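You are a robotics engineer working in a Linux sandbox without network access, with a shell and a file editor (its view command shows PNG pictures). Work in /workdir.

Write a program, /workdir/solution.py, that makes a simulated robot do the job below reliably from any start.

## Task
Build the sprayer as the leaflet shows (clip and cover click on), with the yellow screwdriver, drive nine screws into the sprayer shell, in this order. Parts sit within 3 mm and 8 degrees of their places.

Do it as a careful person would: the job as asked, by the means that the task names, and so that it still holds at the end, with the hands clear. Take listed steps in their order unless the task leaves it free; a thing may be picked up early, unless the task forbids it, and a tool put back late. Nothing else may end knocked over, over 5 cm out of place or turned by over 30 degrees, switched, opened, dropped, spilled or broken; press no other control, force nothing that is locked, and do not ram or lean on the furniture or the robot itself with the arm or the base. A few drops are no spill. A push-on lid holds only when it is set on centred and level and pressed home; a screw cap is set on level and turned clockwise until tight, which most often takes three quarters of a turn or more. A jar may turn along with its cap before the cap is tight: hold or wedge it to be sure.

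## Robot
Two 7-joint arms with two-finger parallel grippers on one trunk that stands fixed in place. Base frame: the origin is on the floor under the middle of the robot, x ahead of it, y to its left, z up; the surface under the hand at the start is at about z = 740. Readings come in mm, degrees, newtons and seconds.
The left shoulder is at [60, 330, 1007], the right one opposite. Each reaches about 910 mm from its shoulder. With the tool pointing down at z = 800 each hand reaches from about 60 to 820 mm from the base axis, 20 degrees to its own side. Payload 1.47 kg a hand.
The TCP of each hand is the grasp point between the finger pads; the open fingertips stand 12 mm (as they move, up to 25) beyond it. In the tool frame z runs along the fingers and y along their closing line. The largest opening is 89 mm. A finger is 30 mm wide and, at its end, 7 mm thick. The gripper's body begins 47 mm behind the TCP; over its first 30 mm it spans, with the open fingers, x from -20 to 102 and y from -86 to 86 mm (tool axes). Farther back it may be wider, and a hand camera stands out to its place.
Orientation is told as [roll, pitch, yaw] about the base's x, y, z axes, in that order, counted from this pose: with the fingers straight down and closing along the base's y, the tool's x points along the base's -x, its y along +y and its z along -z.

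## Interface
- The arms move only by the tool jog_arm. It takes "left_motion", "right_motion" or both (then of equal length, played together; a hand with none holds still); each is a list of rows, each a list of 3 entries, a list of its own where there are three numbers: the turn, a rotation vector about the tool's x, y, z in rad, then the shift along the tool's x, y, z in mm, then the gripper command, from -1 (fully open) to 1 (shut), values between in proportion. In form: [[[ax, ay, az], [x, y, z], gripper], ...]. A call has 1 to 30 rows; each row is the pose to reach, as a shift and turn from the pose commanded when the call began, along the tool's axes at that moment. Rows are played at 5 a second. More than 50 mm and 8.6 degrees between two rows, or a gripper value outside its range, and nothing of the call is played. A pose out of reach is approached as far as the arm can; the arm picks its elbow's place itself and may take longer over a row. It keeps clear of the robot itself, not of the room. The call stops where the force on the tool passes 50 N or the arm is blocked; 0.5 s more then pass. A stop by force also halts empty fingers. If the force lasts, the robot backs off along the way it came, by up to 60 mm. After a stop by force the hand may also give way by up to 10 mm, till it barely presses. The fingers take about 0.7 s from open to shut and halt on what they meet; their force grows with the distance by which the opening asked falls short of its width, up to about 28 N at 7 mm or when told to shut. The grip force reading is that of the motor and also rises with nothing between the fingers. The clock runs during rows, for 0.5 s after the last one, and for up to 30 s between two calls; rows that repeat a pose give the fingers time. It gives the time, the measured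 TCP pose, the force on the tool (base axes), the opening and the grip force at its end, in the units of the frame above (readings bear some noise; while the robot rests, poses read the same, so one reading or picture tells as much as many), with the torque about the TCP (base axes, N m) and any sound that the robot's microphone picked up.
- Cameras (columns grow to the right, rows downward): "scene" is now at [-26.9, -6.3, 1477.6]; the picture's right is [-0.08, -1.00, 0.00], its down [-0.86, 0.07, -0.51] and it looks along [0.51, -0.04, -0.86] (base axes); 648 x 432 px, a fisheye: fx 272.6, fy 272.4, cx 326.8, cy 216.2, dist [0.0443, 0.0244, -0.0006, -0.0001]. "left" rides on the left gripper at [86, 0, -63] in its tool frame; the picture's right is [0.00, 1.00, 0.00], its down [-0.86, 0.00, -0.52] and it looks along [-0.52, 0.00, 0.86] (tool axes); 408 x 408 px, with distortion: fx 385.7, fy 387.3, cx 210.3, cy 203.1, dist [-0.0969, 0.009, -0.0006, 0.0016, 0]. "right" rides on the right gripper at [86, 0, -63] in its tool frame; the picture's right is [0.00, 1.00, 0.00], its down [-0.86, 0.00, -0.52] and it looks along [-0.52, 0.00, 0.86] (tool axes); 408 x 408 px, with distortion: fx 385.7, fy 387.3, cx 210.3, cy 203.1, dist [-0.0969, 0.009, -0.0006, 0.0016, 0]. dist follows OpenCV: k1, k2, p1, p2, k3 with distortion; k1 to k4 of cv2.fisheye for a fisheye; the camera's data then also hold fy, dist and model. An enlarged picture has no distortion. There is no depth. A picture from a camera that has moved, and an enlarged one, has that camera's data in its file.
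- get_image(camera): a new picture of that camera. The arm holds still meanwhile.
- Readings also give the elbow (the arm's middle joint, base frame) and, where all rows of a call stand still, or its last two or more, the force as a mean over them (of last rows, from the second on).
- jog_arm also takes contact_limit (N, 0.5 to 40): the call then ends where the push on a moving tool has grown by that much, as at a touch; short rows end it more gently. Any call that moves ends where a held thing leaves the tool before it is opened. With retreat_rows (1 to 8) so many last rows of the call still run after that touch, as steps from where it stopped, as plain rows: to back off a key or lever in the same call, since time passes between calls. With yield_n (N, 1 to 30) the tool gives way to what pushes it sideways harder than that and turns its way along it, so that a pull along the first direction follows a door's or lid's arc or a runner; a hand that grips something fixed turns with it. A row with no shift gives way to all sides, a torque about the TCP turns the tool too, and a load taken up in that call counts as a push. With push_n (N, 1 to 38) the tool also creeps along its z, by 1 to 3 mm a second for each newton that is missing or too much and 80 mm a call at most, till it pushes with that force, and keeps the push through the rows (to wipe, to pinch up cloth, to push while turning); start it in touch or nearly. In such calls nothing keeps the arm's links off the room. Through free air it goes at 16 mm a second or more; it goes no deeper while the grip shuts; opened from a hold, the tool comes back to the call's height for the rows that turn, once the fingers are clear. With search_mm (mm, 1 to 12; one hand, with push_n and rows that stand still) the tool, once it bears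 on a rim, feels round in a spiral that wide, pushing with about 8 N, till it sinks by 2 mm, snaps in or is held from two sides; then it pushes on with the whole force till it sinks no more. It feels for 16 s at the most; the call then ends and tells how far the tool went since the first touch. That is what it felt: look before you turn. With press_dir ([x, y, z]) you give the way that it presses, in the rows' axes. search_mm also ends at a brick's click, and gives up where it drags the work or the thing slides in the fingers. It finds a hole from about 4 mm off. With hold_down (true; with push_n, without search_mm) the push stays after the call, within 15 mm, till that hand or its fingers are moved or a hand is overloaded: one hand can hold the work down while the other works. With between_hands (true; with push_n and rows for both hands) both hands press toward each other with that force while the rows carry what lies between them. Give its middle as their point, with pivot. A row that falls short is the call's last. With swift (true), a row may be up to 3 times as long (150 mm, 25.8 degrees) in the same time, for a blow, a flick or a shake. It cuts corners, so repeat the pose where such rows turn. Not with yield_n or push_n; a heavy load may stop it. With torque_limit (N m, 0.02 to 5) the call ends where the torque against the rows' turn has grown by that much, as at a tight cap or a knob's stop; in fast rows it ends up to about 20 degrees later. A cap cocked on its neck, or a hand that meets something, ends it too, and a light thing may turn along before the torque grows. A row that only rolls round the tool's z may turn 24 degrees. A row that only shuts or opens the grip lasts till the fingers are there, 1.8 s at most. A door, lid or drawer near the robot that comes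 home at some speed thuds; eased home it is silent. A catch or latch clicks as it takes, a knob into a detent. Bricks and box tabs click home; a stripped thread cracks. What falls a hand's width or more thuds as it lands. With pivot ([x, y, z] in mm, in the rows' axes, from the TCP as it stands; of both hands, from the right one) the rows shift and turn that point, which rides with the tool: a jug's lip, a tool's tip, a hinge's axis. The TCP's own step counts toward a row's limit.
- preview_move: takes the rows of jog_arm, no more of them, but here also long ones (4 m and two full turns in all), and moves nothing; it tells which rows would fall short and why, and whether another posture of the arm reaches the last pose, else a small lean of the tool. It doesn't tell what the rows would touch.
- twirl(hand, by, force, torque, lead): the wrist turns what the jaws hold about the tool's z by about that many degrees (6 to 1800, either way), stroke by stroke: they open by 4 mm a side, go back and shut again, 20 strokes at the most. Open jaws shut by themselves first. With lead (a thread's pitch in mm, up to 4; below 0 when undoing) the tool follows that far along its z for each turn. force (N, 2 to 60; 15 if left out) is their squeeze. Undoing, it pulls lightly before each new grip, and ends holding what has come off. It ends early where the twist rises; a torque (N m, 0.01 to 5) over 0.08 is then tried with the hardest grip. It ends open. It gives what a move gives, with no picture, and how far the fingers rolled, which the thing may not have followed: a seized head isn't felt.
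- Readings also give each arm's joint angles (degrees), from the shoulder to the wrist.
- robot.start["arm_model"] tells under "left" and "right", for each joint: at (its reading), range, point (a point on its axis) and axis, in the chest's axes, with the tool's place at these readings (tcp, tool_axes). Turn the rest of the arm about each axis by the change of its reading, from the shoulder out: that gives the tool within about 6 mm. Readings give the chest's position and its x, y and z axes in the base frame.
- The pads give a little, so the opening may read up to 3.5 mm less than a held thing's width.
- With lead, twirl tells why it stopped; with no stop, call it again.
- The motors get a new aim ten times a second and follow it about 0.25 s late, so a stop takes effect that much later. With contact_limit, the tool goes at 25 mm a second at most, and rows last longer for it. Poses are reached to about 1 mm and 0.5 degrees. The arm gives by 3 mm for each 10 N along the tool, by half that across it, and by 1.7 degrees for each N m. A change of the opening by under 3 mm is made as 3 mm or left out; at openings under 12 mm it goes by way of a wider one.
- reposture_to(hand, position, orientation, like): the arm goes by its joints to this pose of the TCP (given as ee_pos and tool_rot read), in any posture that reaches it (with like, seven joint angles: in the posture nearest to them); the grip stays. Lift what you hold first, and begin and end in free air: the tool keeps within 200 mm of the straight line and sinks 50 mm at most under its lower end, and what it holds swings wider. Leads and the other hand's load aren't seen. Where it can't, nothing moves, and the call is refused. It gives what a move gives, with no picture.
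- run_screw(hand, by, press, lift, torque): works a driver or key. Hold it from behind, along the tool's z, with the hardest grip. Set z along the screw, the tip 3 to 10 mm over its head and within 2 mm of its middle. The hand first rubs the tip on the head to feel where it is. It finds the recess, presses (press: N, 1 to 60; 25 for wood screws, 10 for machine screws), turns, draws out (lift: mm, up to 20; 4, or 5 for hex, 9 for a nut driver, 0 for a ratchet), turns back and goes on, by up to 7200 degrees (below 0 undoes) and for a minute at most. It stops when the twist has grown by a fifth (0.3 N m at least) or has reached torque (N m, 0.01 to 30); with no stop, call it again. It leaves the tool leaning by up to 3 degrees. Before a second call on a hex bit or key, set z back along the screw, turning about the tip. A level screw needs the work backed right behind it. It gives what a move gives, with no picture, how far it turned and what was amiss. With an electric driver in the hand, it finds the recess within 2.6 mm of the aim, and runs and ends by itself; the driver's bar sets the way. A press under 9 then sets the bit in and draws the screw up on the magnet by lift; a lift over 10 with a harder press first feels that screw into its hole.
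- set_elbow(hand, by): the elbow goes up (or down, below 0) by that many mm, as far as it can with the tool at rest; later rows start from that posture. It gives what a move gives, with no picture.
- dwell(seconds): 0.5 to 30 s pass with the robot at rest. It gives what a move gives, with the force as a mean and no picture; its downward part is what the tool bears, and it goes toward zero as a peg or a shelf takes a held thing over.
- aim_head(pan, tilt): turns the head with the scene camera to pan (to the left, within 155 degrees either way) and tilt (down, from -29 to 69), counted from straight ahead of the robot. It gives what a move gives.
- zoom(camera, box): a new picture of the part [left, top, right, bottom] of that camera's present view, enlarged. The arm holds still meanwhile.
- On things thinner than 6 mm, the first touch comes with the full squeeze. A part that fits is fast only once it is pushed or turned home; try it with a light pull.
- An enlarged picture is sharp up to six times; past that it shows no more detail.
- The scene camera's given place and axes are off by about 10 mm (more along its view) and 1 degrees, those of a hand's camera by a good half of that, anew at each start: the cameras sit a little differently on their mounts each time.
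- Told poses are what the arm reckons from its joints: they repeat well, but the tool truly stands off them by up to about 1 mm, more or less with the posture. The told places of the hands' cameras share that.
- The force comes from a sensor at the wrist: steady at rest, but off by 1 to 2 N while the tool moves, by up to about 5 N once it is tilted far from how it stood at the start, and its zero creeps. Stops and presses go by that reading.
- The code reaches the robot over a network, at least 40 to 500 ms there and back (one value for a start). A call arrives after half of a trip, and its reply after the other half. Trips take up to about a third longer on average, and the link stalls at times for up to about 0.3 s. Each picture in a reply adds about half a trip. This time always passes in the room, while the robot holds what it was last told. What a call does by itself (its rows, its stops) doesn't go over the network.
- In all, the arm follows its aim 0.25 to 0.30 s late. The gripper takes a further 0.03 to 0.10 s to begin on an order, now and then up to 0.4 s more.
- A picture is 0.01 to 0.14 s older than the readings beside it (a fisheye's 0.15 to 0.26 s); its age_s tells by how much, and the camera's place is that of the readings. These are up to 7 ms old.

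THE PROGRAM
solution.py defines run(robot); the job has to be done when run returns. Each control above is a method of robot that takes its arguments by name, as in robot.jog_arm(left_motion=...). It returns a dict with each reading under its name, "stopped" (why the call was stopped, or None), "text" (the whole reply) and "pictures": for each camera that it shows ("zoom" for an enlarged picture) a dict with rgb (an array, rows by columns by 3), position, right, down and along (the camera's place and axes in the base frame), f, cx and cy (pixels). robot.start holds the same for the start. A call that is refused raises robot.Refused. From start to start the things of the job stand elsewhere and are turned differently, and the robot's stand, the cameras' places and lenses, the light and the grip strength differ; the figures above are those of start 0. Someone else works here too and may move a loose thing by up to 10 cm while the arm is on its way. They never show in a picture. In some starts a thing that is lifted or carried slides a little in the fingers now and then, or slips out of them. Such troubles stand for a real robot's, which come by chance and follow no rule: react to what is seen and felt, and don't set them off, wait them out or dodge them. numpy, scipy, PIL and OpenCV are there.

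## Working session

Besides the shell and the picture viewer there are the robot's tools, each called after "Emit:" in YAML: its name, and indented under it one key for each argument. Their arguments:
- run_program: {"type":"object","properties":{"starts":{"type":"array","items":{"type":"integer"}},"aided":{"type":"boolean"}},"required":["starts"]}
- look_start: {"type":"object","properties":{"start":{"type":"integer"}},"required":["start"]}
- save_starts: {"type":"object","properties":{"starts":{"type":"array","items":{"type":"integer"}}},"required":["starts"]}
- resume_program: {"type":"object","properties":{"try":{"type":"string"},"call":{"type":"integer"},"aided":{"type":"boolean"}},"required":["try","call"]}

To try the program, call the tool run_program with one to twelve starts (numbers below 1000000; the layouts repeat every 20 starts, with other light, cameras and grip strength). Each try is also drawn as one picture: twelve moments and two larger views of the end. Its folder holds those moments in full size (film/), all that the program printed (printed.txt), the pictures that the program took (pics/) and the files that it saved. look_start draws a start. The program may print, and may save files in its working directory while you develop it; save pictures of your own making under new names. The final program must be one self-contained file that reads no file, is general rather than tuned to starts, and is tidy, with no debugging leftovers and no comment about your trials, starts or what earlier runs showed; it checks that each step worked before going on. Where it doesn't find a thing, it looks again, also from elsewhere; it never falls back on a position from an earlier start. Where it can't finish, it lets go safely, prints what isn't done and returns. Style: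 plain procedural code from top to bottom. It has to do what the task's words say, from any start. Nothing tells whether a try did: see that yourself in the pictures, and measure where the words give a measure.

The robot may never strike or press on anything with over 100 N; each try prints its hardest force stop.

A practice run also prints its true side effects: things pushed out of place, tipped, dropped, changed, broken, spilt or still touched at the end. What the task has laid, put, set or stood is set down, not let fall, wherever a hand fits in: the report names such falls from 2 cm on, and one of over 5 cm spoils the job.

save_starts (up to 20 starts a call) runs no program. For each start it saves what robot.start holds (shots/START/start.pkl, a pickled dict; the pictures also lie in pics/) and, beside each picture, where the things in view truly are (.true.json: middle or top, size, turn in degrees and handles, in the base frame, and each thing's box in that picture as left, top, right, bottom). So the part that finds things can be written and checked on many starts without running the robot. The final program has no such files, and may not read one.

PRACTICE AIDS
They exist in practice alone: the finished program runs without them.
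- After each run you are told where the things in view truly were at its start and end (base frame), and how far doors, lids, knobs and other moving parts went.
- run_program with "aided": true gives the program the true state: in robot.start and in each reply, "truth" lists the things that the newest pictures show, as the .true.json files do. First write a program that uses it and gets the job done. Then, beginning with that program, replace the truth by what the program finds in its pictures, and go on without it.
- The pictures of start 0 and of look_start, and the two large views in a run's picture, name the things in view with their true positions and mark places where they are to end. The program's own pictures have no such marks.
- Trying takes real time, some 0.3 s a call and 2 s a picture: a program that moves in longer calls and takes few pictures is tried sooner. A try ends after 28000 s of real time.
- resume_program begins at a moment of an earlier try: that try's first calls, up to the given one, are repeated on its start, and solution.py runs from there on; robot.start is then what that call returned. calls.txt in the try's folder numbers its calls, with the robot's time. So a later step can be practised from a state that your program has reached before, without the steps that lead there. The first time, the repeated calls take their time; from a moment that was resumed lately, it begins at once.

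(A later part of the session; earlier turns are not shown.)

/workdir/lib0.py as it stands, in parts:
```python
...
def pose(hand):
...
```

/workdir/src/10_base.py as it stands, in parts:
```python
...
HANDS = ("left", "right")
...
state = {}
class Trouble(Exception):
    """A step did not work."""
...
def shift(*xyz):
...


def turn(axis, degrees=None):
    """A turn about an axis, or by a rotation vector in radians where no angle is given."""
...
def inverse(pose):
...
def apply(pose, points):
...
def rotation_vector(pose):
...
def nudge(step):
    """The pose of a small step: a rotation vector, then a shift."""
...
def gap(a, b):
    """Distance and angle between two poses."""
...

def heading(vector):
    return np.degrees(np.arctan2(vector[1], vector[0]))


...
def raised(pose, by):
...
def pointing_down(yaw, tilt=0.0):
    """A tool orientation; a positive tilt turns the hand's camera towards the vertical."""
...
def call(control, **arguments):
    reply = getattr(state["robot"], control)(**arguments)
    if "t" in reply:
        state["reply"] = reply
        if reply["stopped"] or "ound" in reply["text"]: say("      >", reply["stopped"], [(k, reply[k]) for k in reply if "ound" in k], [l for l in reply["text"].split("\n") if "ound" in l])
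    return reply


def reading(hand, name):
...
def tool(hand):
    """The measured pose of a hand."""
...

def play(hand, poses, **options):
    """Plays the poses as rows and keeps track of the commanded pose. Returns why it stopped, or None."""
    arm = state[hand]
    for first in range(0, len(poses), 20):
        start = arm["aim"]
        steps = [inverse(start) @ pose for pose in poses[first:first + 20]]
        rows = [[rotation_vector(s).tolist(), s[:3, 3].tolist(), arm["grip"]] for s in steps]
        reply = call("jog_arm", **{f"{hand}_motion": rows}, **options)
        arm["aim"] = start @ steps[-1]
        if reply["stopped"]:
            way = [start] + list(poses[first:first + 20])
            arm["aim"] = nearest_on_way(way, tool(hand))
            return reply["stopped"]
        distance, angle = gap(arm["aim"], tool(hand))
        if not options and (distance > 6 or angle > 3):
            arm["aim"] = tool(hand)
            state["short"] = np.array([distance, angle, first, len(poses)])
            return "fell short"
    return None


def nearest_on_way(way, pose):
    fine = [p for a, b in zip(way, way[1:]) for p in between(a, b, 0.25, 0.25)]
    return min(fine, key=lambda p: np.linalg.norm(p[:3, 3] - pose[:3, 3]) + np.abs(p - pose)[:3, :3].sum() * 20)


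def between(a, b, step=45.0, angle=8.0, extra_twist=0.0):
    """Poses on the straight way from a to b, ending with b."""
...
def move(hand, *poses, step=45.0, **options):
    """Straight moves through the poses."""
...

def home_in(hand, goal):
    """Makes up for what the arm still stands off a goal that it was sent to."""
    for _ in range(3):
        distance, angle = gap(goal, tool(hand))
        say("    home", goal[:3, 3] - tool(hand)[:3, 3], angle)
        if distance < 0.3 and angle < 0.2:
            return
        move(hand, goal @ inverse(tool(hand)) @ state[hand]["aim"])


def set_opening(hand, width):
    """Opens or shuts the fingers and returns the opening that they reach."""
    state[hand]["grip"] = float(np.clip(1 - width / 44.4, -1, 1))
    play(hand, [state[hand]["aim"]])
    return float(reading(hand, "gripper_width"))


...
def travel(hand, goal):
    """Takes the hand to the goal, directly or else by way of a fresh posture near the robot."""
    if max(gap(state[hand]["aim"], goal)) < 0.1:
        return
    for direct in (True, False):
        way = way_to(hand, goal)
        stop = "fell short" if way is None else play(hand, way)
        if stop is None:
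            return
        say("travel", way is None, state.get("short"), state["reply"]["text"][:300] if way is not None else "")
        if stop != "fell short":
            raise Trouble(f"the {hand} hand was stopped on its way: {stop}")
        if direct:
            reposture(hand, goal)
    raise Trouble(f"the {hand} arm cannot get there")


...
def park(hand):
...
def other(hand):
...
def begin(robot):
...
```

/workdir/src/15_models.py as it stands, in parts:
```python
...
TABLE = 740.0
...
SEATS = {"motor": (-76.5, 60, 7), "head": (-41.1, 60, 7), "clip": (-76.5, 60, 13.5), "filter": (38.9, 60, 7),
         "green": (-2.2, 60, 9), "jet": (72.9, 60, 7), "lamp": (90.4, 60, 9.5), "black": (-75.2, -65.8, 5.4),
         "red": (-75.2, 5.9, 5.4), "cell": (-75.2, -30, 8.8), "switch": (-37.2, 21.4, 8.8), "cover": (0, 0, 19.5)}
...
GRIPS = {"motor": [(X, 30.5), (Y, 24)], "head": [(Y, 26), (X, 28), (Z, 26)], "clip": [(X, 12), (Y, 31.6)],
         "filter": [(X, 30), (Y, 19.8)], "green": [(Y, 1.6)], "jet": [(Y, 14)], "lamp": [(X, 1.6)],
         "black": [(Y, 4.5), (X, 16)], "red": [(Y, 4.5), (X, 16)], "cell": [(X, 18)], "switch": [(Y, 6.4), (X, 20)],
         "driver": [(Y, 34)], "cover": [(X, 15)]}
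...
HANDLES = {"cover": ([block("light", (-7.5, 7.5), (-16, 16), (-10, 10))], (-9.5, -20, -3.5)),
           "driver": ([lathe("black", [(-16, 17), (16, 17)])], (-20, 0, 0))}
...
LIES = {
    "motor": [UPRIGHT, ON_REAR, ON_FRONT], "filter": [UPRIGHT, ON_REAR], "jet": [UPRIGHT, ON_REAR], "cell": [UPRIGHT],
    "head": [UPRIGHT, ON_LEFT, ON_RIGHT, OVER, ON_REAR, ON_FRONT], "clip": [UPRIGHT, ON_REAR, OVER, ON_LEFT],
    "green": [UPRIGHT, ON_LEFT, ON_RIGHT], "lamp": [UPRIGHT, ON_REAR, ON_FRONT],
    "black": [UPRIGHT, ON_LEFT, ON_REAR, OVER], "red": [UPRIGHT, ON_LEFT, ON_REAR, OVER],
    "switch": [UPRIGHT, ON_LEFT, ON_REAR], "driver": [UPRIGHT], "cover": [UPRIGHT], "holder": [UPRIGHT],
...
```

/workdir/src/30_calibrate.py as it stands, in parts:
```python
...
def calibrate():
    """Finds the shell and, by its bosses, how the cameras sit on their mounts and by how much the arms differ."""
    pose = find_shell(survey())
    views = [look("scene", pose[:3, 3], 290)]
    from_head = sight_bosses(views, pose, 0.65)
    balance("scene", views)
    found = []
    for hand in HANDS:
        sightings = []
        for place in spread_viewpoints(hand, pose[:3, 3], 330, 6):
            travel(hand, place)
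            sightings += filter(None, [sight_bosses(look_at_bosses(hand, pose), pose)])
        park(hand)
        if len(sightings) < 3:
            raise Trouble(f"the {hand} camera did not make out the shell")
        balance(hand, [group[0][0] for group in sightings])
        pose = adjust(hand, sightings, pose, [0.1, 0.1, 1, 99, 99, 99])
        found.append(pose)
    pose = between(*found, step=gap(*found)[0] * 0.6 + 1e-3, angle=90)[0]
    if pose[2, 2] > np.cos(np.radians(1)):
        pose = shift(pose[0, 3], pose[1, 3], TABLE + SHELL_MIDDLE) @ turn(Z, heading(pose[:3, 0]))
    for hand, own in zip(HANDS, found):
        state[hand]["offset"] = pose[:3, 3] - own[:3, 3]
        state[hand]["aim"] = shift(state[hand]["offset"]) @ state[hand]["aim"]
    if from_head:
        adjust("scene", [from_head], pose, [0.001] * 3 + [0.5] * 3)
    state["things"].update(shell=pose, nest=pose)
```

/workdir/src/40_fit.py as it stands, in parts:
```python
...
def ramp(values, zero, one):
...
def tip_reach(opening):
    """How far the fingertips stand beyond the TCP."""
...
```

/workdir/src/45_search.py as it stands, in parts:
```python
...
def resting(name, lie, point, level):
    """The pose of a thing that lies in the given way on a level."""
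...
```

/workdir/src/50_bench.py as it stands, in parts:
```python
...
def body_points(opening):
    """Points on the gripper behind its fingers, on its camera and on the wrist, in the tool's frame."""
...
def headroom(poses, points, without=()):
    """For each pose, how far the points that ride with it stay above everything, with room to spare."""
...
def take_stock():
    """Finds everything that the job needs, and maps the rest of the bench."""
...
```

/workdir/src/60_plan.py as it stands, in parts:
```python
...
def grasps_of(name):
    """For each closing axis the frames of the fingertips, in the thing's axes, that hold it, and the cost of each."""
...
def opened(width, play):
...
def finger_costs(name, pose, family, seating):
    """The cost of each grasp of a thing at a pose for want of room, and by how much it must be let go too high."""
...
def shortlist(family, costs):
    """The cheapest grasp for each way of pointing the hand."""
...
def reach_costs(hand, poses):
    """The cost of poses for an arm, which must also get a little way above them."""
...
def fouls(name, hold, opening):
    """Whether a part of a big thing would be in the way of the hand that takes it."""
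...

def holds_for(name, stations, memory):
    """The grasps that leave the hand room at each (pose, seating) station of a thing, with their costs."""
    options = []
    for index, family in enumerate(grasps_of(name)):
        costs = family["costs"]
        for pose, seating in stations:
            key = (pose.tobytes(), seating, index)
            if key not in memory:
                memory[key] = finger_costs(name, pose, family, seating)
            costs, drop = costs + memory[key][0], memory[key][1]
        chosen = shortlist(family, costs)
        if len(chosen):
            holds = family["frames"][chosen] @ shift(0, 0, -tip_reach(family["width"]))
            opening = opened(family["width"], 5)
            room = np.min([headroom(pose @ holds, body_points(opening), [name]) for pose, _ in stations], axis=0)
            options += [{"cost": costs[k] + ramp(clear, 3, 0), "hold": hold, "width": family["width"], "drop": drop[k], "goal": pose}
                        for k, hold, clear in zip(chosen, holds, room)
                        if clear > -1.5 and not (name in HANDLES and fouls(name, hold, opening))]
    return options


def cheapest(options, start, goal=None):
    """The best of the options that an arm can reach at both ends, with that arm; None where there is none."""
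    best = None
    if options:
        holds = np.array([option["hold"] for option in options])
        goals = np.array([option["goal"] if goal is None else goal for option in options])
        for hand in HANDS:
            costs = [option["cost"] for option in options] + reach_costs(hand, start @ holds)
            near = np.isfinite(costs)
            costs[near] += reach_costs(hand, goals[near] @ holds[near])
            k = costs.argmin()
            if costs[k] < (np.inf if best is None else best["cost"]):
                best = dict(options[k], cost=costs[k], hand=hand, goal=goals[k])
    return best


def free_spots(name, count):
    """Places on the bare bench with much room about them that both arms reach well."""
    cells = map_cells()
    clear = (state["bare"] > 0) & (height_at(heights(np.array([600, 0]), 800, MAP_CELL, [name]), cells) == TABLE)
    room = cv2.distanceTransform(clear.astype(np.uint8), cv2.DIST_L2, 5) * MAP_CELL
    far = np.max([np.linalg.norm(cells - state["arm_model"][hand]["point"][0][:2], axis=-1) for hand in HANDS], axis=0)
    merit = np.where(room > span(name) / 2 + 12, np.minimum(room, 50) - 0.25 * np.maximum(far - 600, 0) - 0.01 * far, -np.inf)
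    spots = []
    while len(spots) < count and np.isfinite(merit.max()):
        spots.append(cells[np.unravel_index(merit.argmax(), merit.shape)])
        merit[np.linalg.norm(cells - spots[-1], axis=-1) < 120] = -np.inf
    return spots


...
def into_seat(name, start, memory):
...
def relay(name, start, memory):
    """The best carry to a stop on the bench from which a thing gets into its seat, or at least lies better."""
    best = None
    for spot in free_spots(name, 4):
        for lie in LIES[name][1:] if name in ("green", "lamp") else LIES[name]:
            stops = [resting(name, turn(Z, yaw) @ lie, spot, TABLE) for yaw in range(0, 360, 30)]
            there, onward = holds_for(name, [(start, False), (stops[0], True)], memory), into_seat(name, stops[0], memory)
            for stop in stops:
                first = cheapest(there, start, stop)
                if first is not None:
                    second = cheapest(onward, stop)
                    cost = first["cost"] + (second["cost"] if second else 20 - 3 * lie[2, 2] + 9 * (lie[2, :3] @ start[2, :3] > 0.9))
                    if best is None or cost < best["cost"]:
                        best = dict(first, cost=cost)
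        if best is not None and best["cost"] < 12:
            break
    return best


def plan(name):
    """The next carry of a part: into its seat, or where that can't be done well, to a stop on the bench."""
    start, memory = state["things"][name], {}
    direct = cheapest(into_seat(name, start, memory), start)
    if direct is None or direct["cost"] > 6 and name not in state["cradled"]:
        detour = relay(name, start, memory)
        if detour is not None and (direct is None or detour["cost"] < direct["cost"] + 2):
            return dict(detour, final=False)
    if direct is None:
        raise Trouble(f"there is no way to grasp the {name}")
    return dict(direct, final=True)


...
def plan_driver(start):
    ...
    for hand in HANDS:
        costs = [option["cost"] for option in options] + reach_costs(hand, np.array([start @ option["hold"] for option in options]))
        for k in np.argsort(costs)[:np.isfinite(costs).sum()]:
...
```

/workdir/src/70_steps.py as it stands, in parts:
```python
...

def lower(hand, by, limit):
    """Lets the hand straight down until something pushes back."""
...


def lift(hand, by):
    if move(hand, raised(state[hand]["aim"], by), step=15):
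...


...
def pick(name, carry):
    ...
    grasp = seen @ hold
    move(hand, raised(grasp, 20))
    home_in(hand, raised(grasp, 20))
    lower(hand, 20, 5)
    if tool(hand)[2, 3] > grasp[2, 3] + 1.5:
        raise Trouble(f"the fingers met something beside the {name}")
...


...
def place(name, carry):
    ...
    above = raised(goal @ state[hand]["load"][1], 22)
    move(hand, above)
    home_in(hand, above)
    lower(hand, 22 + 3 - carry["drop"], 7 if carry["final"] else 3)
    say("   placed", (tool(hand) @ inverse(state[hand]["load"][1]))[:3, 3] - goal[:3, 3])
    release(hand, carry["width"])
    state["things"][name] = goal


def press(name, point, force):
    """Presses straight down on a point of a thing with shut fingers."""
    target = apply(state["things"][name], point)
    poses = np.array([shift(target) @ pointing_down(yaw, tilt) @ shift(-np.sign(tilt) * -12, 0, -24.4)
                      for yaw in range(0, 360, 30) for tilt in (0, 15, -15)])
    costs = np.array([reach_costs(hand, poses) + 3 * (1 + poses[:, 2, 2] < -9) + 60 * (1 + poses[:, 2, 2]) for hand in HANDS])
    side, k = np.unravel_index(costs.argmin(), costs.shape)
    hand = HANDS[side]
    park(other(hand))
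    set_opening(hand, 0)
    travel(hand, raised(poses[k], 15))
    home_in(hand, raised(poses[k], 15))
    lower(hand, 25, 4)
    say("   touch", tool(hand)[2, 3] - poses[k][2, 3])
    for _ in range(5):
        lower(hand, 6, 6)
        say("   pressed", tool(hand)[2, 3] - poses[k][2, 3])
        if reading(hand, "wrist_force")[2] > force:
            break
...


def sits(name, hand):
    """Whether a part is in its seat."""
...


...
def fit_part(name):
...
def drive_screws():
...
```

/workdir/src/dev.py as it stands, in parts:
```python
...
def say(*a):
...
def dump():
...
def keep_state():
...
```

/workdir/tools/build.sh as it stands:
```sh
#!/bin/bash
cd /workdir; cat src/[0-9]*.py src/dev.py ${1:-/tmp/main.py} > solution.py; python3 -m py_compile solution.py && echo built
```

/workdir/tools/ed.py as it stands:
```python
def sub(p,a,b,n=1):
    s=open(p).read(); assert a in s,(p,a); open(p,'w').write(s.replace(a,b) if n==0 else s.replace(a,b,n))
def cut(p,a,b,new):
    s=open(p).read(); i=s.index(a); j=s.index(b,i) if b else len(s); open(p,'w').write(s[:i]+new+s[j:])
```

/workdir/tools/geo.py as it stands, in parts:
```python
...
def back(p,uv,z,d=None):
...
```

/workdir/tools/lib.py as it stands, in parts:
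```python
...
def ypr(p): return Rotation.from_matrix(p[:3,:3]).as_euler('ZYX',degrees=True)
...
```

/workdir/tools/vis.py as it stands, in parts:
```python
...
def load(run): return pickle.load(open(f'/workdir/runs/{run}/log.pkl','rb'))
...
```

```bash
cd /workdir && ls start0 start0/pics shots shots/0 shots/0/* | head -60; cat tools/truth.py tools/vis.py; head -30 runs/014_start0/calls.txt
```

```text
shots/0/start.pkl

shots:
0
1
10
11
12
13
14
15
16
17
18
19
2
3
4
5
6
7
8
9

shots/0:
pics
start.pkl

shots/0/pics:
000_left.json
000_left.png
000_left.true.json
000_right.json
000_right.png
000_right.true.json
000_scene.json
000_scene.png
000_scene.true.json

start0:
pics

start0/pics:
000_left.json
000_left.png
000_right.json
000_right.png
000_scene.json
000_scene.png
import json
def truth(s):
    d={}
    for c in ['scene','left','right']:
        for t in json.load(open(f'/workdir/shots/{s}/pics/000_{c}.true.json'))['things']: d[t['name']]=t
    return d
import numpy as np, cv2, pickle
def load(run): return pickle.load(open(f'/workdir/runs/{run}/log.pkl','rb'))
def mont(ims, cols, path='/tmp/m.png', sc=1, labels=None):
    ims=[cv2.resize(i,None,fx=sc,fy=sc,interpolation=cv2.INTER_CUBIC if sc>1 else cv2.INTER_AREA) if sc!=1 else i.copy() for i in ims]
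    h=max(i.shape[0] for i in ims); w=max(i.shape[1] for i in ims)
    rows=(len(ims)+cols-1)//cols
    M=np.zeros((rows*h,cols*w,3),np.uint8)
    for k,i in enumerate(ims):
        i=np.ascontiguousarray(i)
        if i.ndim==2: i=cv2.cvtColor(i,cv2.COLOR_GRAY2RGB)
        if labels: cv2.putText(i,str(labels[k]),(4,14),0,0.45,(255,255,0),1,cv2.LINE_AA)
        M[(k//cols)*h:(k//cols)*h+i.shape[0],(k%cols)*w:(k%cols)*w+i.shape[1]]=i
    cv2.imwrite(path,M[:,:,::-1])
1 3.9 s jog_arm
2 7.0 s jog_arm
3 8.1 s aim_head
4 8.2 s get_image
5 8.3 s zoom
6 8.4 s zoom
7 8.6 s zoom
8 8.7 s zoom
9 8.9 s zoom
10 9.0 s zoom
11 9.1 s zoom
12 9.3 s zoom
13 9.4 s zoom
14 9.6 s zoom
15 11.0 s zoom
16 15.9 s jog_arm
17 16.0 s zoom
18 16.1 s zoom
19 16.2 s zoom
20 16.3 s zoom
21 19.9 s jog_arm
22 19.9 s zoom
23 20.1 s zoom
24 20.2 s zoom
25 20.3 s zoom
26 23.3 s jog_arm
27 23.4 s zoom
28 23.5 s zoom
29 23.6 s zoom
30 23.8 s zoom
```

```bash
cd /workdir && cat > /tmp/e1.py <<'EOF'
exec(open('/workdir/tools/ed.py').read())
p='src/10_base.py'
cut(p,'def play(hand','def nearest_on_way','''def play(hand, poses, **options):
    """Plays the poses as rows and keeps track of the commanded pose. Returns why it stopped, or None."""
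    arm = state[hand]
    for first in range(0, len(poses), 20):
        way = [arm["aim"], *poses[first:first + 20]]
        steps = [inverse(way[0]) @ pose for pose in way[1:]]
        rows = [[rotation_vector(step).tolist(), step[:3, 3].tolist(), arm["grip"]] for step in steps]
        stop = call("jog_arm", **{f"{hand}_motion": rows}, **options)["stopped"]
        distance, angle = gap(way[-1], tool(hand))
        if "push_n" in options:
            arm["aim"] = tool(hand)
        elif stop:
            arm["aim"] = blend(nearest_on_way(way, tool(hand)), tool(hand), 0)
        elif options or max(gap(way[0], way[-1])) < 0.01:
            arm["aim"] = blend(way[-1], tool(hand), 0)
        elif distance > 6 or angle > 3:
            say("short", distance, angle, first, len(poses))
            arm["aim"], stop = tool(hand), "fell short"
        else:
            arm["aim"] = blend(way[-1], tool(hand), 0.25 if distance < 1.3 else 0.7)
        if stop:
            return stop
    return None


''')
sub(p,'def heading(vector):','''def blend(a, b, share):
    """The pose that lies a share of the way from a to b."""
    first = rotation_vector(a)
    return shift((1 - share) * a[:3, 3] + share * b[:3, 3]) @ turn(first) @ turn(share * rotation_vector(turn(-first) @ b))


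def heading(vector):''')
cut(p,'def home_in(','def set_opening','''def home_in(hand, goal):
    """A short move that is repeated while the arm stands well off its goal."""
    for _ in range(3):
        if move(hand, goal):
            raise Trouble(f"the {hand} hand was stopped on its way")
        say("    home", goal[:3, 3] - tool(hand)[:3, 3], gap(goal, tool(hand))[1])
        if gap(goal, tool(hand))[0] < 1.3:
            return


''')
sub(p,'''    if max(gap(state[hand]["aim"], goal)) < 0.1:''','''    if max(gap(state[hand]["aim"], goal)) < 1.5:''')
sub(p,'''        say("travel", way is None, state.get("short"), state["reply"]["text"][:300] if way is not None else "")
''','')
sub(p,'''    reply = getattr(state["robot"], control)(**arguments)
''','''    reply = getattr(state["robot"], control)(**arguments)
    COUNT[0] += 1
''')
sub(p,'''say("      >", reply["stopped"], [(k, reply[k]) for k in reply if "ound" in k], [l for l in reply["text"].split("\\n") if "ound" in l])''','''say("      >", str(reply["stopped"])[:90], [(k, reply[k]) for k in reply if "ound" in k], [l for l in reply["text"].split("\\n") if "ound" in l])
        extra = set(reply) - KEYS
        if extra and KEYS: say("   NEW KEYS", [(k, reply[k]) for k in extra])
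        KEYS.update(extra)''')
p='src/30_calibrate.py'
sub(p,'''between(*found, step=gap(*found)[0] * 0.6 + 1e-3, angle=90)[0]''','blend(*found, 0.5)')
p='src/15_models.py'
sub(p,'"green": (-2.2, 60, 9)','"green": (-2.2, 60, 5.7)')
p='src/70_steps.py'
cut(p,'def lower(','def lift','''def lower(hand, goal, limit, step=5):
    """Lets the hand down towards a goal until something pushes back. Returns how far above the goal it stays."""
    stop = move(hand, goal, step=step, contact_limit=limit)
    say("   lower", limit, bool(stop), "off", tool(hand)[:3, 3] - goal[:3, 3], "F", reading(hand, "wrist_force"))
    return tool(hand)[2, 3] - goal[2, 3]


''')
sub(p,'''    move(hand, raised(grasp, 20))
    home_in(hand, raised(grasp, 20))
    lower(hand, 20, 5)
    if tool(hand)[2, 3] > grasp[2, 3] + 1.5:''','''    home_in(hand, raised(grasp, 20))
    if lower(hand, grasp, 5) > 1.5:''')
sub(p,'''    move(hand, above)
    home_in(hand, above)
    lower(hand, 22 + 3 - carry["drop"], 7 if''','''    home_in(hand, above)
    lower(hand, raised(above, carry["drop"] - 25), 7 if''')
cut(p,'def press(','def sits','''def press(name, point, force):
    """Presses straight down on a point of a thing with shut fingers."""
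    target = apply(state["things"][name], point)
    poses = np.array([shift(target) @ pointing_down(yaw) @ shift(0, 0, -tip_reach(0)) for yaw in range(0, 360, 30)])
    costs = np.array([reach_costs(hand, poses) for hand in HANDS])
    side, k = np.unravel_index(costs.argmin(), costs.shape)
    hand = HANDS[side]
    park(other(hand))
    set_opening(hand, 0)
    travel(hand, raised(poses[k], 15))
    home_in(hand, raised(poses[k], 10))
    say("   touch", lower(hand, raised(poses[k], -5), 4) - 5)
    say("   pressed", lower(hand, raised(poses[k], -20), force, 1) - 20)
    say(state["reply"]["text"])
    lift(hand, 40)


''')
sub(p,'''        move(hand, above)
        home_in(hand, above)
        lower(hand, 24, 4)
        say("  well", well, tool(hand)[:3, 3] - above[:3, 3] + [0, 0, 8])
        lower(hand, 5, 6)
        call("dwell", seconds=1.5)
''','''        home_in(hand, above)
        lower(hand, raised(above, -24), 4, 3)
        say("  well", well, tool(hand)[:3, 3] - above[:3, 3] + [0, 0, 8])
        play(hand, [state[hand]["aim"]] * 10, push_n=12, press_dir=(-tool(hand)[2, :3]).tolist())
        say(state["reply"]["text"])
''')
s=open('src/dev.py').read()
s+='''COUNT, KEYS = [0], set()
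def checkpoint(tag):
    say("CHECKPOINT", tag, COUNT[0], state["reply"]["t"])
    pickle.dump({k: v for k, v in state.items() if k not in ('robot', 'grasps')}, open('cp_%s.pkl' % tag, 'wb'))
def restore(robot, path):
    state.update(pickle.load(open(path, 'rb')), robot=robot, grasps={})
'''
open('src/dev.py','w').write(s)
EOF
python3 /tmp/e1.py
cat > /tmp/main.py <<'EOF'
def run(robot):
    try:
        begin(robot)
        calibrate()
        take_stock()
        for name in SEATS:
            checkpoint(name)
            say("=====", name, state["reply"]["t"], time.process_time())
            fit_part(name)
        checkpoint("screws")
        drive_screws()
        for h in HANDS: park(h)
    finally:
        keep_state(); dump()
EOF
tools/build.sh
```

```text
built
```

Emit:
run_program:
  starts: [0]

```text
start 0: the program crashed; ended at 305 s after 231 calls; force stops 0; side effects: none; picture: runs/015_start0/film.png
truly, at the start (base frame, mm): pump motor middle [628.0, 226.0, 760.0], turned -107.0 degrees; pump head middle [517.0, 357.0, 753.0], turned 29.0 degrees; green circuit board middle [612.0, 91.0, 763.0], turned -96.0 degrees; line filter middle [562.0, 233.0, 758.0], turned -107.0 degrees; brass jet middle [554.0, 162.0, 755.0], turned 85.0 degrees; blue lamp board middle [547.0, 94.0, 761.0], turned -96.0 degrees; red contact middle [509.0, 192.0, 762.0], turned -96.0 degrees; black contact middle [459.0, 197.0, 762.0], turned -96.0 degrees; sprayer cell middle [489.0, 250.0, 757.0], turned -96.0 degrees; teal micro switch middle [400.0, -25.0, 750.0], turned 58.0 degrees; orange motor clip middle [373.0, 224.0, 746.0], turned 131.0 degrees; sprayer cover middle [447.0, -427.0, 753.0], turned -128.0 degrees; yellow screwdriver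 middle [699.0, -346.0, 757.0], turned -75.0 degrees; sprayer shell middle [553.0, -100.0, 771.0], turned -90.0 degrees; grey parts board middle [544.0, 166.0, 749.0], turned -96.0 degrees; leaflet middle [819.0, 9.0, 873.0], turned -79.0 degrees
truly, at the end (base frame, mm): pump motor middle [613.0, -23.0, 778.0], turned -78.0 degrees; pump head middle [612.0, -59.0, 778.0], turned -90.0 degrees; green circuit board middle [612.0, 91.0, 763.0], turned -96.0 degrees; line filter middle [562.0, 233.0, 758.0], turned -75.0 degrees; brass jet middle [554.0, 162.0, 755.0], turned 83.0 degrees; blue lamp board middle [547.0, 94.0, 761.0], turned -96.0 degrees; red contact middle [509.0, 192.0, 762.0], turned -96.0 degrees; black contact middle [459.0, 197.0, 762.0], turned -96.0 degrees; sprayer cell middle [489.0, 250.0, 757.0], turned -96.0 degrees; teal micro switch middle [400.0, -25.0, 750.0], turned 58.0 degrees; orange motor clip middle [376.0, 28.0, 746.0], turned -30.0 degrees; sprayer cover middle [447.0, -427.0, 753.0], turned -128.0 degrees; sprayer shell middle [553.0, -100.0, 771.0], turned -90.0 degrees; grey parts board middle [544.0, 166.0, 749.0], turned -96.0 degrees; leaflet middle [820.0, 10.0, 873.0], turned -79.0 degrees
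Traceback (most recent call last):
  File "solution.py", line 1701, in run
    fit_part(name)
    ~~~~~~~~^^^^^^
  File "solution.py", line 1641, in fit_part
    raise Trouble(f"the {name} is not in its seat")
<run_path>.Trouble: the clip is not in its seat
```

```bash
cd /workdir && grep -v "home\|in hand" runs/015_start0/out.txt | cut -c1-200 | sed -n 9,60p
cat > /tmp/t1.py <<'EOF'
exec(open('/workdir/tools/lib.py').read())
import time
state.update(load('015_start0')[-1]['state']); state['grasps']={}
name='clip'; start=state['things'][name]; mem={}
opts=into_seat(name,start,mem)
print(len(opts))
for o in sorted(opts,key=lambda o:o['cost'])[:12]:
    h=o['hold']
    print(round(o['cost'],2),h[:3,3],h[:3,2],h[:3,0],[np.round(reach_costs(hd,np.array([start@h,o['goal']@h])),2) for hd in HANDS])
for lie in LIES[name]:
    stop=resting(name,lie,[400,0],TABLE)
    there=holds_for(name,[(start,False),(stop,True)],mem); on=into_seat(name,stop,mem)
    print(lie[2,:3],len(there),len(on))
    for o in sorted(there,key=lambda o:o['cost'])[:4]: print('   there',round(o['cost'],2),o['hold'][:3,3],o['hold'][:3,2],o['hold'][:3,0])
    for o in sorted(on,key=lambda o:o['cost'])[:4]: print('   on',round(o['cost'],2),o['hold'][:3,3],o['hold'][:3,2])
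EOF
python3 /tmp/t1.py
```

```text
found switch 1.8 [400.02, -25.02, 750.25]
found head 1.02 [949.06, -504.43, 754.01]
found head 1.0 [949.44, -269.04, 754.02]
found head 1.67 [515.57, 355.88, 753.39]
CHECKPOINT motor 91 74.1
===== motor 74.1 13.14
inspect motor left 1.53 [628.65, 226.12, 760.76] [-95.7, 0.61, 0.0] moved [1.78, 0.62] ground [0.77, 0.61]
 plan motor left True 1.82 30.5 0.0 hold [0.0, -2.52, 28.84] [0.0, 0.09, -1.0] tool z [0.09, -0.01, -1.0] goal [612.57, -22.95, 778.65]
  hover 1.7 [-0.77, 0.04, 0.0] 0.17
   lower 5 False off [0.53, -0.26, -0.61] F [-0.3, 0.3, -0.1]
  width 30.9 30.5 28.0 [-0.4, 0.1, 0.3] off [0.43, -0.36, -0.31]
   lower 7 False off [0.6, -0.49, 2.14] F [1.0, 0.2, 2.6]
   placed [0.8, -0.49, -0.84]
 seated motor 1.89 [0.68, 0.82, -0.65] [-0.19, -0.63, 0.0]
CHECKPOINT head 114 113.8
===== head 113.8 15.15
inspect head left 1.79 [516.48, 356.72, 753.19] [28.72, -0.02, 0.68] moved [1.26, 1.35] ground [0.19, 0.68]
 plan head left True 1.2 26 0.0 hold [-0.0, 0.0, 22.24] [0.0, 0.0, -1.0] tool z [0.0, 0.0, -1.0] goal [612.66, -58.35, 778.65]
  hover 1.84 [-0.13, -0.65, 0.0] 0.44
   lower 5 False off [0.54, 0.08, 0.28] F [-0.1, 0.1, 0.0]
  width 25.8 26 28.0 [-0.1, 0.0, -0.1] off [0.44, 0.08, 0.28]
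   lower 7 False off [0.34, -0.07, 1.65] F [-0.5, 0.8, 2.3]
   placed [0.3, -0.11, -1.35]
 seated head 1.93 [0.31, -0.17, 0.31] [0.28, 0.03, -0.04]
CHECKPOINT clip 136 147.0
===== clip 147.0 19.8
reposture right [70.1, -88.3, -39.4, 127.7, -52.2, 126.5, -58.2] [70.27, 44.39, -3.76, 72.49, -9.57, 67.12, -68.47]
inspect clip right 1.94 [371.95, 223.48, 745.61] [48.73, -89.67, -97.91] moved [0.49, 2.27] ground [0.39, 0.33]
 plan clip right False 6.14 31.6 0.0 hold [20.88, 0.0, 0.0] [-1.0, 0.0, -0.0] tool z [0.0, -0.0, -1.0] goal [376.0, 28.0, 746.0]
  hover 1.93 [0.59, 0.35, 0.0] 0.05
   lower 5 False off [-0.35, 0.02, -0.42] F [0.4, 0.0, -0.1]
  width 31.6 31.6 27.7 [0.2, -0.1, 0.0] off [-0.05, 0.22, -0.12]
      > stopped in row 6 (right hand): the force on the tool changed by as much as was asked; the  [] []
   NEW KEYS [('stopped in row 6 (right hand)', "the force on the tool changed by as much as was asked; the commanded pose now lies on the row's line, as far along as the tool got")]
   lower 3 True off [0.03, -0.15, 2.5] F [0.5, -0.1, 0.2]
   placed [0.06, -0.17, -0.5]
inspect clip right 1.96 [376.38, 27.2, 746.17] [-36.52, -89.81, -173.55] moved [0.9, 0.2] ground [0.17, 0.19]
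 plan clip right False 6.16 31.6 0.0 hold [20.88, 0.0, 0.0] [-1.0, 0.0, -0.0] tool z [-0.0, 0.0, -1.0] goal [376.0, 28.0, 746.0]
  hover 1.94 [0.38, -0.03, 0.0] 0.09
   lower 5 False off [-0.06, -0.22, 0.38] F [0.5, -0.1, -0.2]
  width 31.6 31.6 27.3 [0.5, -0.3, 0.0] off [-0.06, -0.32, 0.38]
      > stopped in row 6 (right hand): the force on the tool changed by as much as was asked; the  [] []
   lower 3 True off [0.4, -0.29, 2.2] F [0.5, -0.1, 0.0]
   placed [0.4, -0.29, -0.8]
inspect clip right 1.95 [375.79, 27.82, 746.18] [-32.18, -89.21, -177.42] moved [0.33, 0.89] ground [0.18, 0.79]
 plan clip right False 6.16 31.6 0.0 hold [20.88, 0.0, 0.0] [-1.0, 0.0, -0.0] tool z [-0.0, 0.0, -1.0] goal [376.0, 28.0, 746.0]
  hover 1.93 [0.34, -0.4, 0.0] 0.09
   lower 5 False off [0.17, 0.53, 0.58] F [0.5, 0.0, -0.1]
  width 31.6 31.6 28.4 [0.3, 0.2, -0.1] off [0.17, 0.33, 0.48]
      > stopped in row 5 (right hand): the force on the tool changed by as much as was asked; the  [] []
   NEW KEYS [('stopped in row 5 (right hand)', "the force on the tool changed by as much as was asked; the commanded pose now lies on the row's line, as far along as the tool got")]
   lower 3 True off [-0.09, 0.14, 2.5] F [0.6, 0.0, 0.8]
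0
[0. 0. 1.] 0 0
[1. 0. 0.] 0 0
[ 0.  0. -1.] 0 0
[ 0. -1.  0.] 0 0
```

```bash
cd /workdir && cat > /tmp/t1.py <<'EOF'
exec(open('/workdir/tools/lib.py').read())
import time
state.update(pickle.load(open('runs/015_start0/cp_clip.pkl','rb'))); state['grasps']={}
name='clip'; start=state['things'][name]; mem={}
print(start)
for lie in LIES[name]:
    stop=resting(name,lie,[376,28],TABLE)
    there=holds_for(name,[(start,False),(stop,True)],mem); on=into_seat(name,stop,mem)
    print(lie[2,:3],len(there),len(on))
    for o in sorted(there,key=lambda o:o['cost'])[:4]: print('   there',round(o['cost'],2),o['hold'][:3,3],o['hold'][:3,2],o['hold'][:3,0])
    for o in sorted(on,key=lambda o:o['cost'])[:4]: print('   on',round(o['cost'],2),o['hold'][:3,3],o['hold'][:3,2])
st=load('015_start0')[-1]['state']
for n in st['things']: print(n, st['things'][n][:3,3], ypr(st['things'][n]))
EOF
python3 /tmp/t1.py
```

```text
[[ -0.03   0.76  -0.65 372.36]
 [  0.03   0.65   0.76 223.27]
 [  1.     0.01  -0.04 745.77]
 [  0.     0.     0.     1.  ]]
[0. 0. 1.] 2 80
   there 5.17 [21.48  0.   20.22] [-0.57  0.   -0.82] [ 0.82  0.   -0.57]
   there 5.24 [19.64  0.   22.01] [-0.5   0.   -0.87] [ 0.87  0.   -0.5 ]
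   on 1.4 [-0.    0.   21.88] [ 0.  0. -1.]
   on 1.4 [-0.    0.   21.88] [ 0.  0. -1.]
   on 1.4 [-0.    0.   21.88] [ 0.  0. -1.]
   on 1.4 [-0.    0.   21.88] [ 0.  0. -1.]
[1. 0. 0.] 39 3
   there 1.29 [21.88  0.    0.  ] [-1.  0. -0.] [-0.  0.  1.]
   there 1.29 [21.88  0.    0.  ] [-1.  0. -0.] [ 0.  0. -1.]
   there 1.35 [21.8   0.   -1.91] [-1.    0.    0.09] [0.09 0.   1.  ]
   there 1.35 [21.8   0.   -1.91] [-1.    0.    0.09] [-0.09  0.   -1.  ]
   on 4.92 [19.94  0.   21.47] [-0.42  0.   -0.91]
   on 4.95 [19.14  0.   21.15] [-0.5   0.   -0.87]
   on 5.42 [22.06  0.   21.04] [-0.57  0.   -0.82]
[ 0.  0. -1.] 2 0
   there 5.35 [ 21.48   0.   -20.22] [-0.57  0.    0.82] [0.82 0.   0.57]
   there 5.89 [ 20.86   0.   -20.2 ] [-0.64  0.    0.77] [0.77 0.   0.64]
[ 0. -1.  0.] 0 0
shell [552.77 -99.61 771.65] [-89.85   0.     0.  ]
nest [552.77 -99.61 771.65] [-89.85   0.     0.  ]
cover [ 447.75 -426.32  753.5 ] [-128.15    0.      0.  ]
driver [ 701.48 -346.11  755.5 ] [15.66 -0.12  0.  ]
holder [ 653.73 -289.57  774.29] [ 0.69 -0.29 -0.67]
cell [487.28 250.03 757.01] [-95.7   -0.02  -0.04]
jet [554.46 172.98 754.98] [-95.7   -0.02  -0.04]
black [458.34 196.64 762.04] [-95.7   -0.02  -0.04]
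green [613.59  90.7  762.96] [-95.7   -0.02  -0.04]
red [508.09 191.68 762.01] [-95.7   -0.02  -0.04]
filter [560.42 232.68 757.96] [-95.7   -0.02  -0.04]
lamp [546.52  93.37 761.01] [-95.7   -0.02  -0.04]
board [542.72 166.11 745.99] [-95.7   -0.02  -0.04]
switch [400.02 -25.02 750.25] [57.73 -0.35 -0.47]
motor [612.57 -22.95 778.65] [-89.85   0.     0.  ]
head [612.66 -58.35 778.65] [-89.85   0.     0.  ]
clip [376.  28. 746.] [150. -90.   0.]<sys>:0: UserWarning: Gimbal lock detected. Setting third angle to zero since it is not possible to uniquely determine all angles.
```

```bash
cd /workdir && cat > /tmp/e2.py <<'EOF'
exec(open('/workdir/tools/ed.py').read())
p='src/60_plan.py'
cut(p,'def holds_for(','def free_spots','''def holds_for(name, stations, memory):
    """The grasps that leave the fingers room at each (pose, seating) station of a thing, with their costs."""
    options = []
    for index, family in enumerate(grasps_of(name)):
        costs = family["costs"]
        for pose, seating in stations:
            key = (pose.tobytes(), seating, index)
            if key not in memory:
                memory[key] = finger_costs(name, pose, family, seating)
            costs, drop = costs + memory[key][0], memory[key][1]
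        for k in shortlist(family, costs):
            hold = family["frames"][k] @ shift(0, 0, -tip_reach(family["width"]))
            if not (name in HANDLES and fouls(name, hold, opened(family["width"], 5))):
                options.append({"cost": costs[k], "hold": hold, "width": family["width"], "drop": drop[k], "goal": pose})
    return options


def room_costs(name, poses):
    """The cost of poses at which the gripper's body comes close to something other than the thing that it takes."""
    room = headroom(poses, body_points(max(width for _, width in GRIPS[name]) + 10), [name])
    return np.where(room > -1.5, ramp(room, 3, 0), np.inf)


def cheapest(name, options, start, goal=None):
    """The best of the options that an arm can reach at both ends, with that arm; None where there is none."""
    best = None
    if options:
        holds = np.array([option["hold"] for option in options])
        goals = np.array([option["goal"] if goal is None else goal for option in options])
        basis = [option["cost"] for option in options] + room_costs(name, start @ holds) + room_costs(name, goals @ holds)
        for hand in HANDS:
            costs = basis.copy()
            for poses in (start @ holds, goals @ holds):
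                near = np.isfinite(costs)
                costs[near] += reach_costs(hand, poses[near])
            k = costs.argmin()
            if costs[k] < (np.inf if best is None else best["cost"]):
                best = dict(options[k], cost=costs[k], hand=hand, goal=goals[k])
    return best


''')
sub(p,'''                first = cheapest(there, start, stop)
                if first is not None:
                    second = cheapest(onward, stop)''','''                first = cheapest(name, there, start, stop) if max(gap(start, stop)) > 25 else None
                if first is not None:
                    second = cheapest(name, onward, stop)''')
sub(p,'direct = cheapest(into_seat','direct = cheapest(name, into_seat')
sub(p,'''        costs = [option["cost"] for option in options] + reach_costs(hand, np.array([start @ option["hold"] for option in options]))''','''        grasps = np.array([start @ option["hold"] for option in options])
        costs = [option["cost"] for option in options] + room_costs("driver", grasps) + reach_costs(hand, grasps)''')
sub('src/10_base.py','extra = set(reply) - KEYS','extra = {k for k in reply if not k.startswith("stopped")} - KEYS')
EOF
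python3 /tmp/e2.py
cat > /tmp/t1.py <<'EOF'
exec(open('/workdir/tools/lib.py').read())
import time,warnings; warnings.simplefilter('ignore')
state.update(pickle.load(open('runs/015_start0/cp_clip.pkl','rb'))); state['grasps']={}
name='clip'
for k in range(4):
    t=time.time(); c=plan(name); print(round(time.time()-t,1),c['hand'],c['final'],round(c['cost'],2),c['hold'][:3,2],c['goal'][:3,3],ypr(c['goal']))
    if c['final']: break
    state['things'][name]=c['goal']@nudge([0,0,0,.5,.3,0])
EOF
python3 /tmp/t1.py
cat > /tmp/main_r.py <<'EOF'
def run(robot):
    try:
        restore(robot, '/workdir/runs/015_start0/cp_clip.pkl')
        names = list(SEATS)
        for name in names[names.index('clip'):]:
            checkpoint(name)
            say("=====", name, state["reply"]["t"], time.process_time())
            fit_part(name)
        checkpoint("screws")
        drive_screws()
        for h in HANDS: park(h)
    finally:
        keep_state(); dump()
EOF
tools/build.sh /tmp/main_r.py; sed -n 134,138p runs/015_start0/calls.txt
```

```text
8.4 right False 6.23 [-1.  0. -0.] [376.  28. 746.] [-60. -90.   0.]
1.7 right True 4.82 [-0.5   0.   -0.87] [612.57 -22.95 785.15] [-89.85   0.     0.  ]
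built
134 142.7 s zoom
135 147.0 s jog_arm
136 147.1 s zoom
137 152.8 s jog_arm
138 153.8 s jog_arm
```

Emit:
resume_program:
  try: "015_start0"
  call: 136

```text
start 0: the program crashed; ended at 469 s after 193 calls; force stops 0; side effects: spr plus is still touched; picture: runs/016_start0/film.png
truly, at the start (base frame, mm): pump motor middle [628.0, 226.0, 760.0], turned -107.0 degrees; pump head middle [517.0, 357.0, 753.0], turned 29.0 degrees; green circuit board middle [612.0, 91.0, 763.0], turned -96.0 degrees; line filter middle [562.0, 233.0, 758.0], turned -107.0 degrees; brass jet middle [554.0, 162.0, 755.0], turned 85.0 degrees; blue lamp board middle [547.0, 94.0, 761.0], turned -96.0 degrees; red contact middle [509.0, 192.0, 762.0], turned -96.0 degrees; black contact middle [459.0, 197.0, 762.0], turned -96.0 degrees; sprayer cell middle [489.0, 250.0, 757.0], turned -96.0 degrees; teal micro switch middle [400.0, -25.0, 750.0], turned 58.0 degrees; orange motor clip middle [373.0, 224.0, 746.0], turned 131.0 degrees; sprayer cover middle [447.0, -427.0, 753.0], turned -128.0 degrees; yellow screwdriver middle [699.0, -346.0, 757.0], turned -75.0 degrees; sprayer shell middle [553.0, -100.0, 771.0], turned -90.0 degrees; grey parts board middle [544.0, 166.0, 749.0], turned -96.0 degrees; leaflet middle [819.0, 9.0, 873.0], turned -79.0 degrees
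truly, at the end (base frame, mm): pump motor middle [613.0, -23.0, 778.0], turned -71.0 degrees; pump head middle [613.0, -59.0, 778.0], turned -90.0 degrees; green circuit board middle [611.0, -98.0, 777.0], turned -90.0 degrees; line filter middle [614.0, -138.0, 778.0], turned -71.0 degrees; brass jet middle [612.0, -184.0, 778.0], turned 176.0 degrees; blue lamp board middle [613.0, -190.0, 781.0], turned -90.0 degrees; red contact middle [407.0, 249.0, 950.0], turned -96.0 degrees; black contact middle [488.0, -24.0, 777.0], turned -90.0 degrees; sprayer cell middle [489.0, 250.0, 757.0], turned -96.0 degrees; orange motor clip middle [613.0, -23.0, 784.0], turned -90.0 degrees; sprayer cover middle [447.0, -427.0, 753.0], turned -128.0 degrees; yellow screwdriver middle [699.0, -346.0, 757.0], turned -75.0 degrees; sprayer shell middle [553.0, -100.0, 771.0], turned -90.0 degrees; grey parts board middle [544.0, 166.0, 749.0], turned -96.0 degrees
Traceback (most recent call last):
  File "solution.py", line 290, in reposture
    call("reposture_to", hand=hand, position=(near - state[hand]["offset"]).tolist(), orientation=angles.tolist(),
    ~~~~^^^^^^^^^^^^^^^^^^^^^^^^^^^^^^^^^^^^^^^^^^^^^^^^^^^^^^^^^^^^^^^^^^^^^^^^^^^^^^^^^^^^^^^^^^^^^^^^^^^^^^^^^^
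  File "solution.py", line 151, in call
    reply = getattr(state["robot"], control)(**arguments)
Refused: it found no way there; nothing moved

The above exception was the direct cause of the following exception:

Traceback (most recent call last):
  File "solution.py", line 1705, in run
    fit_part(name)
    ~~~~~~~~^^^^^^
  File "solution.py", line 1633, in fit_part
    place(name, carry)
    ~~~~~^^^^^^^^^^^^^
  File "solution.py", line 1580, in place
    travel(hand, raised(goal @ state[hand]["load"][1], 40))
    ~~~~~~^^^^^^^^^^^^^^^^^^^^^^^^^^^^^^^^^^^^^^^^^^^^^^^^^
  File "solution.py", line 276, in travel
    reposture(hand, goal)
    ~~~~~~~~~^^^^^^^^^^^^
  File "solution.py", line 293, in reposture
    raise Trouble(f"the {hand} arm cannot get there") from refusal
<run_path>.Trouble: the left arm cannot get there
```

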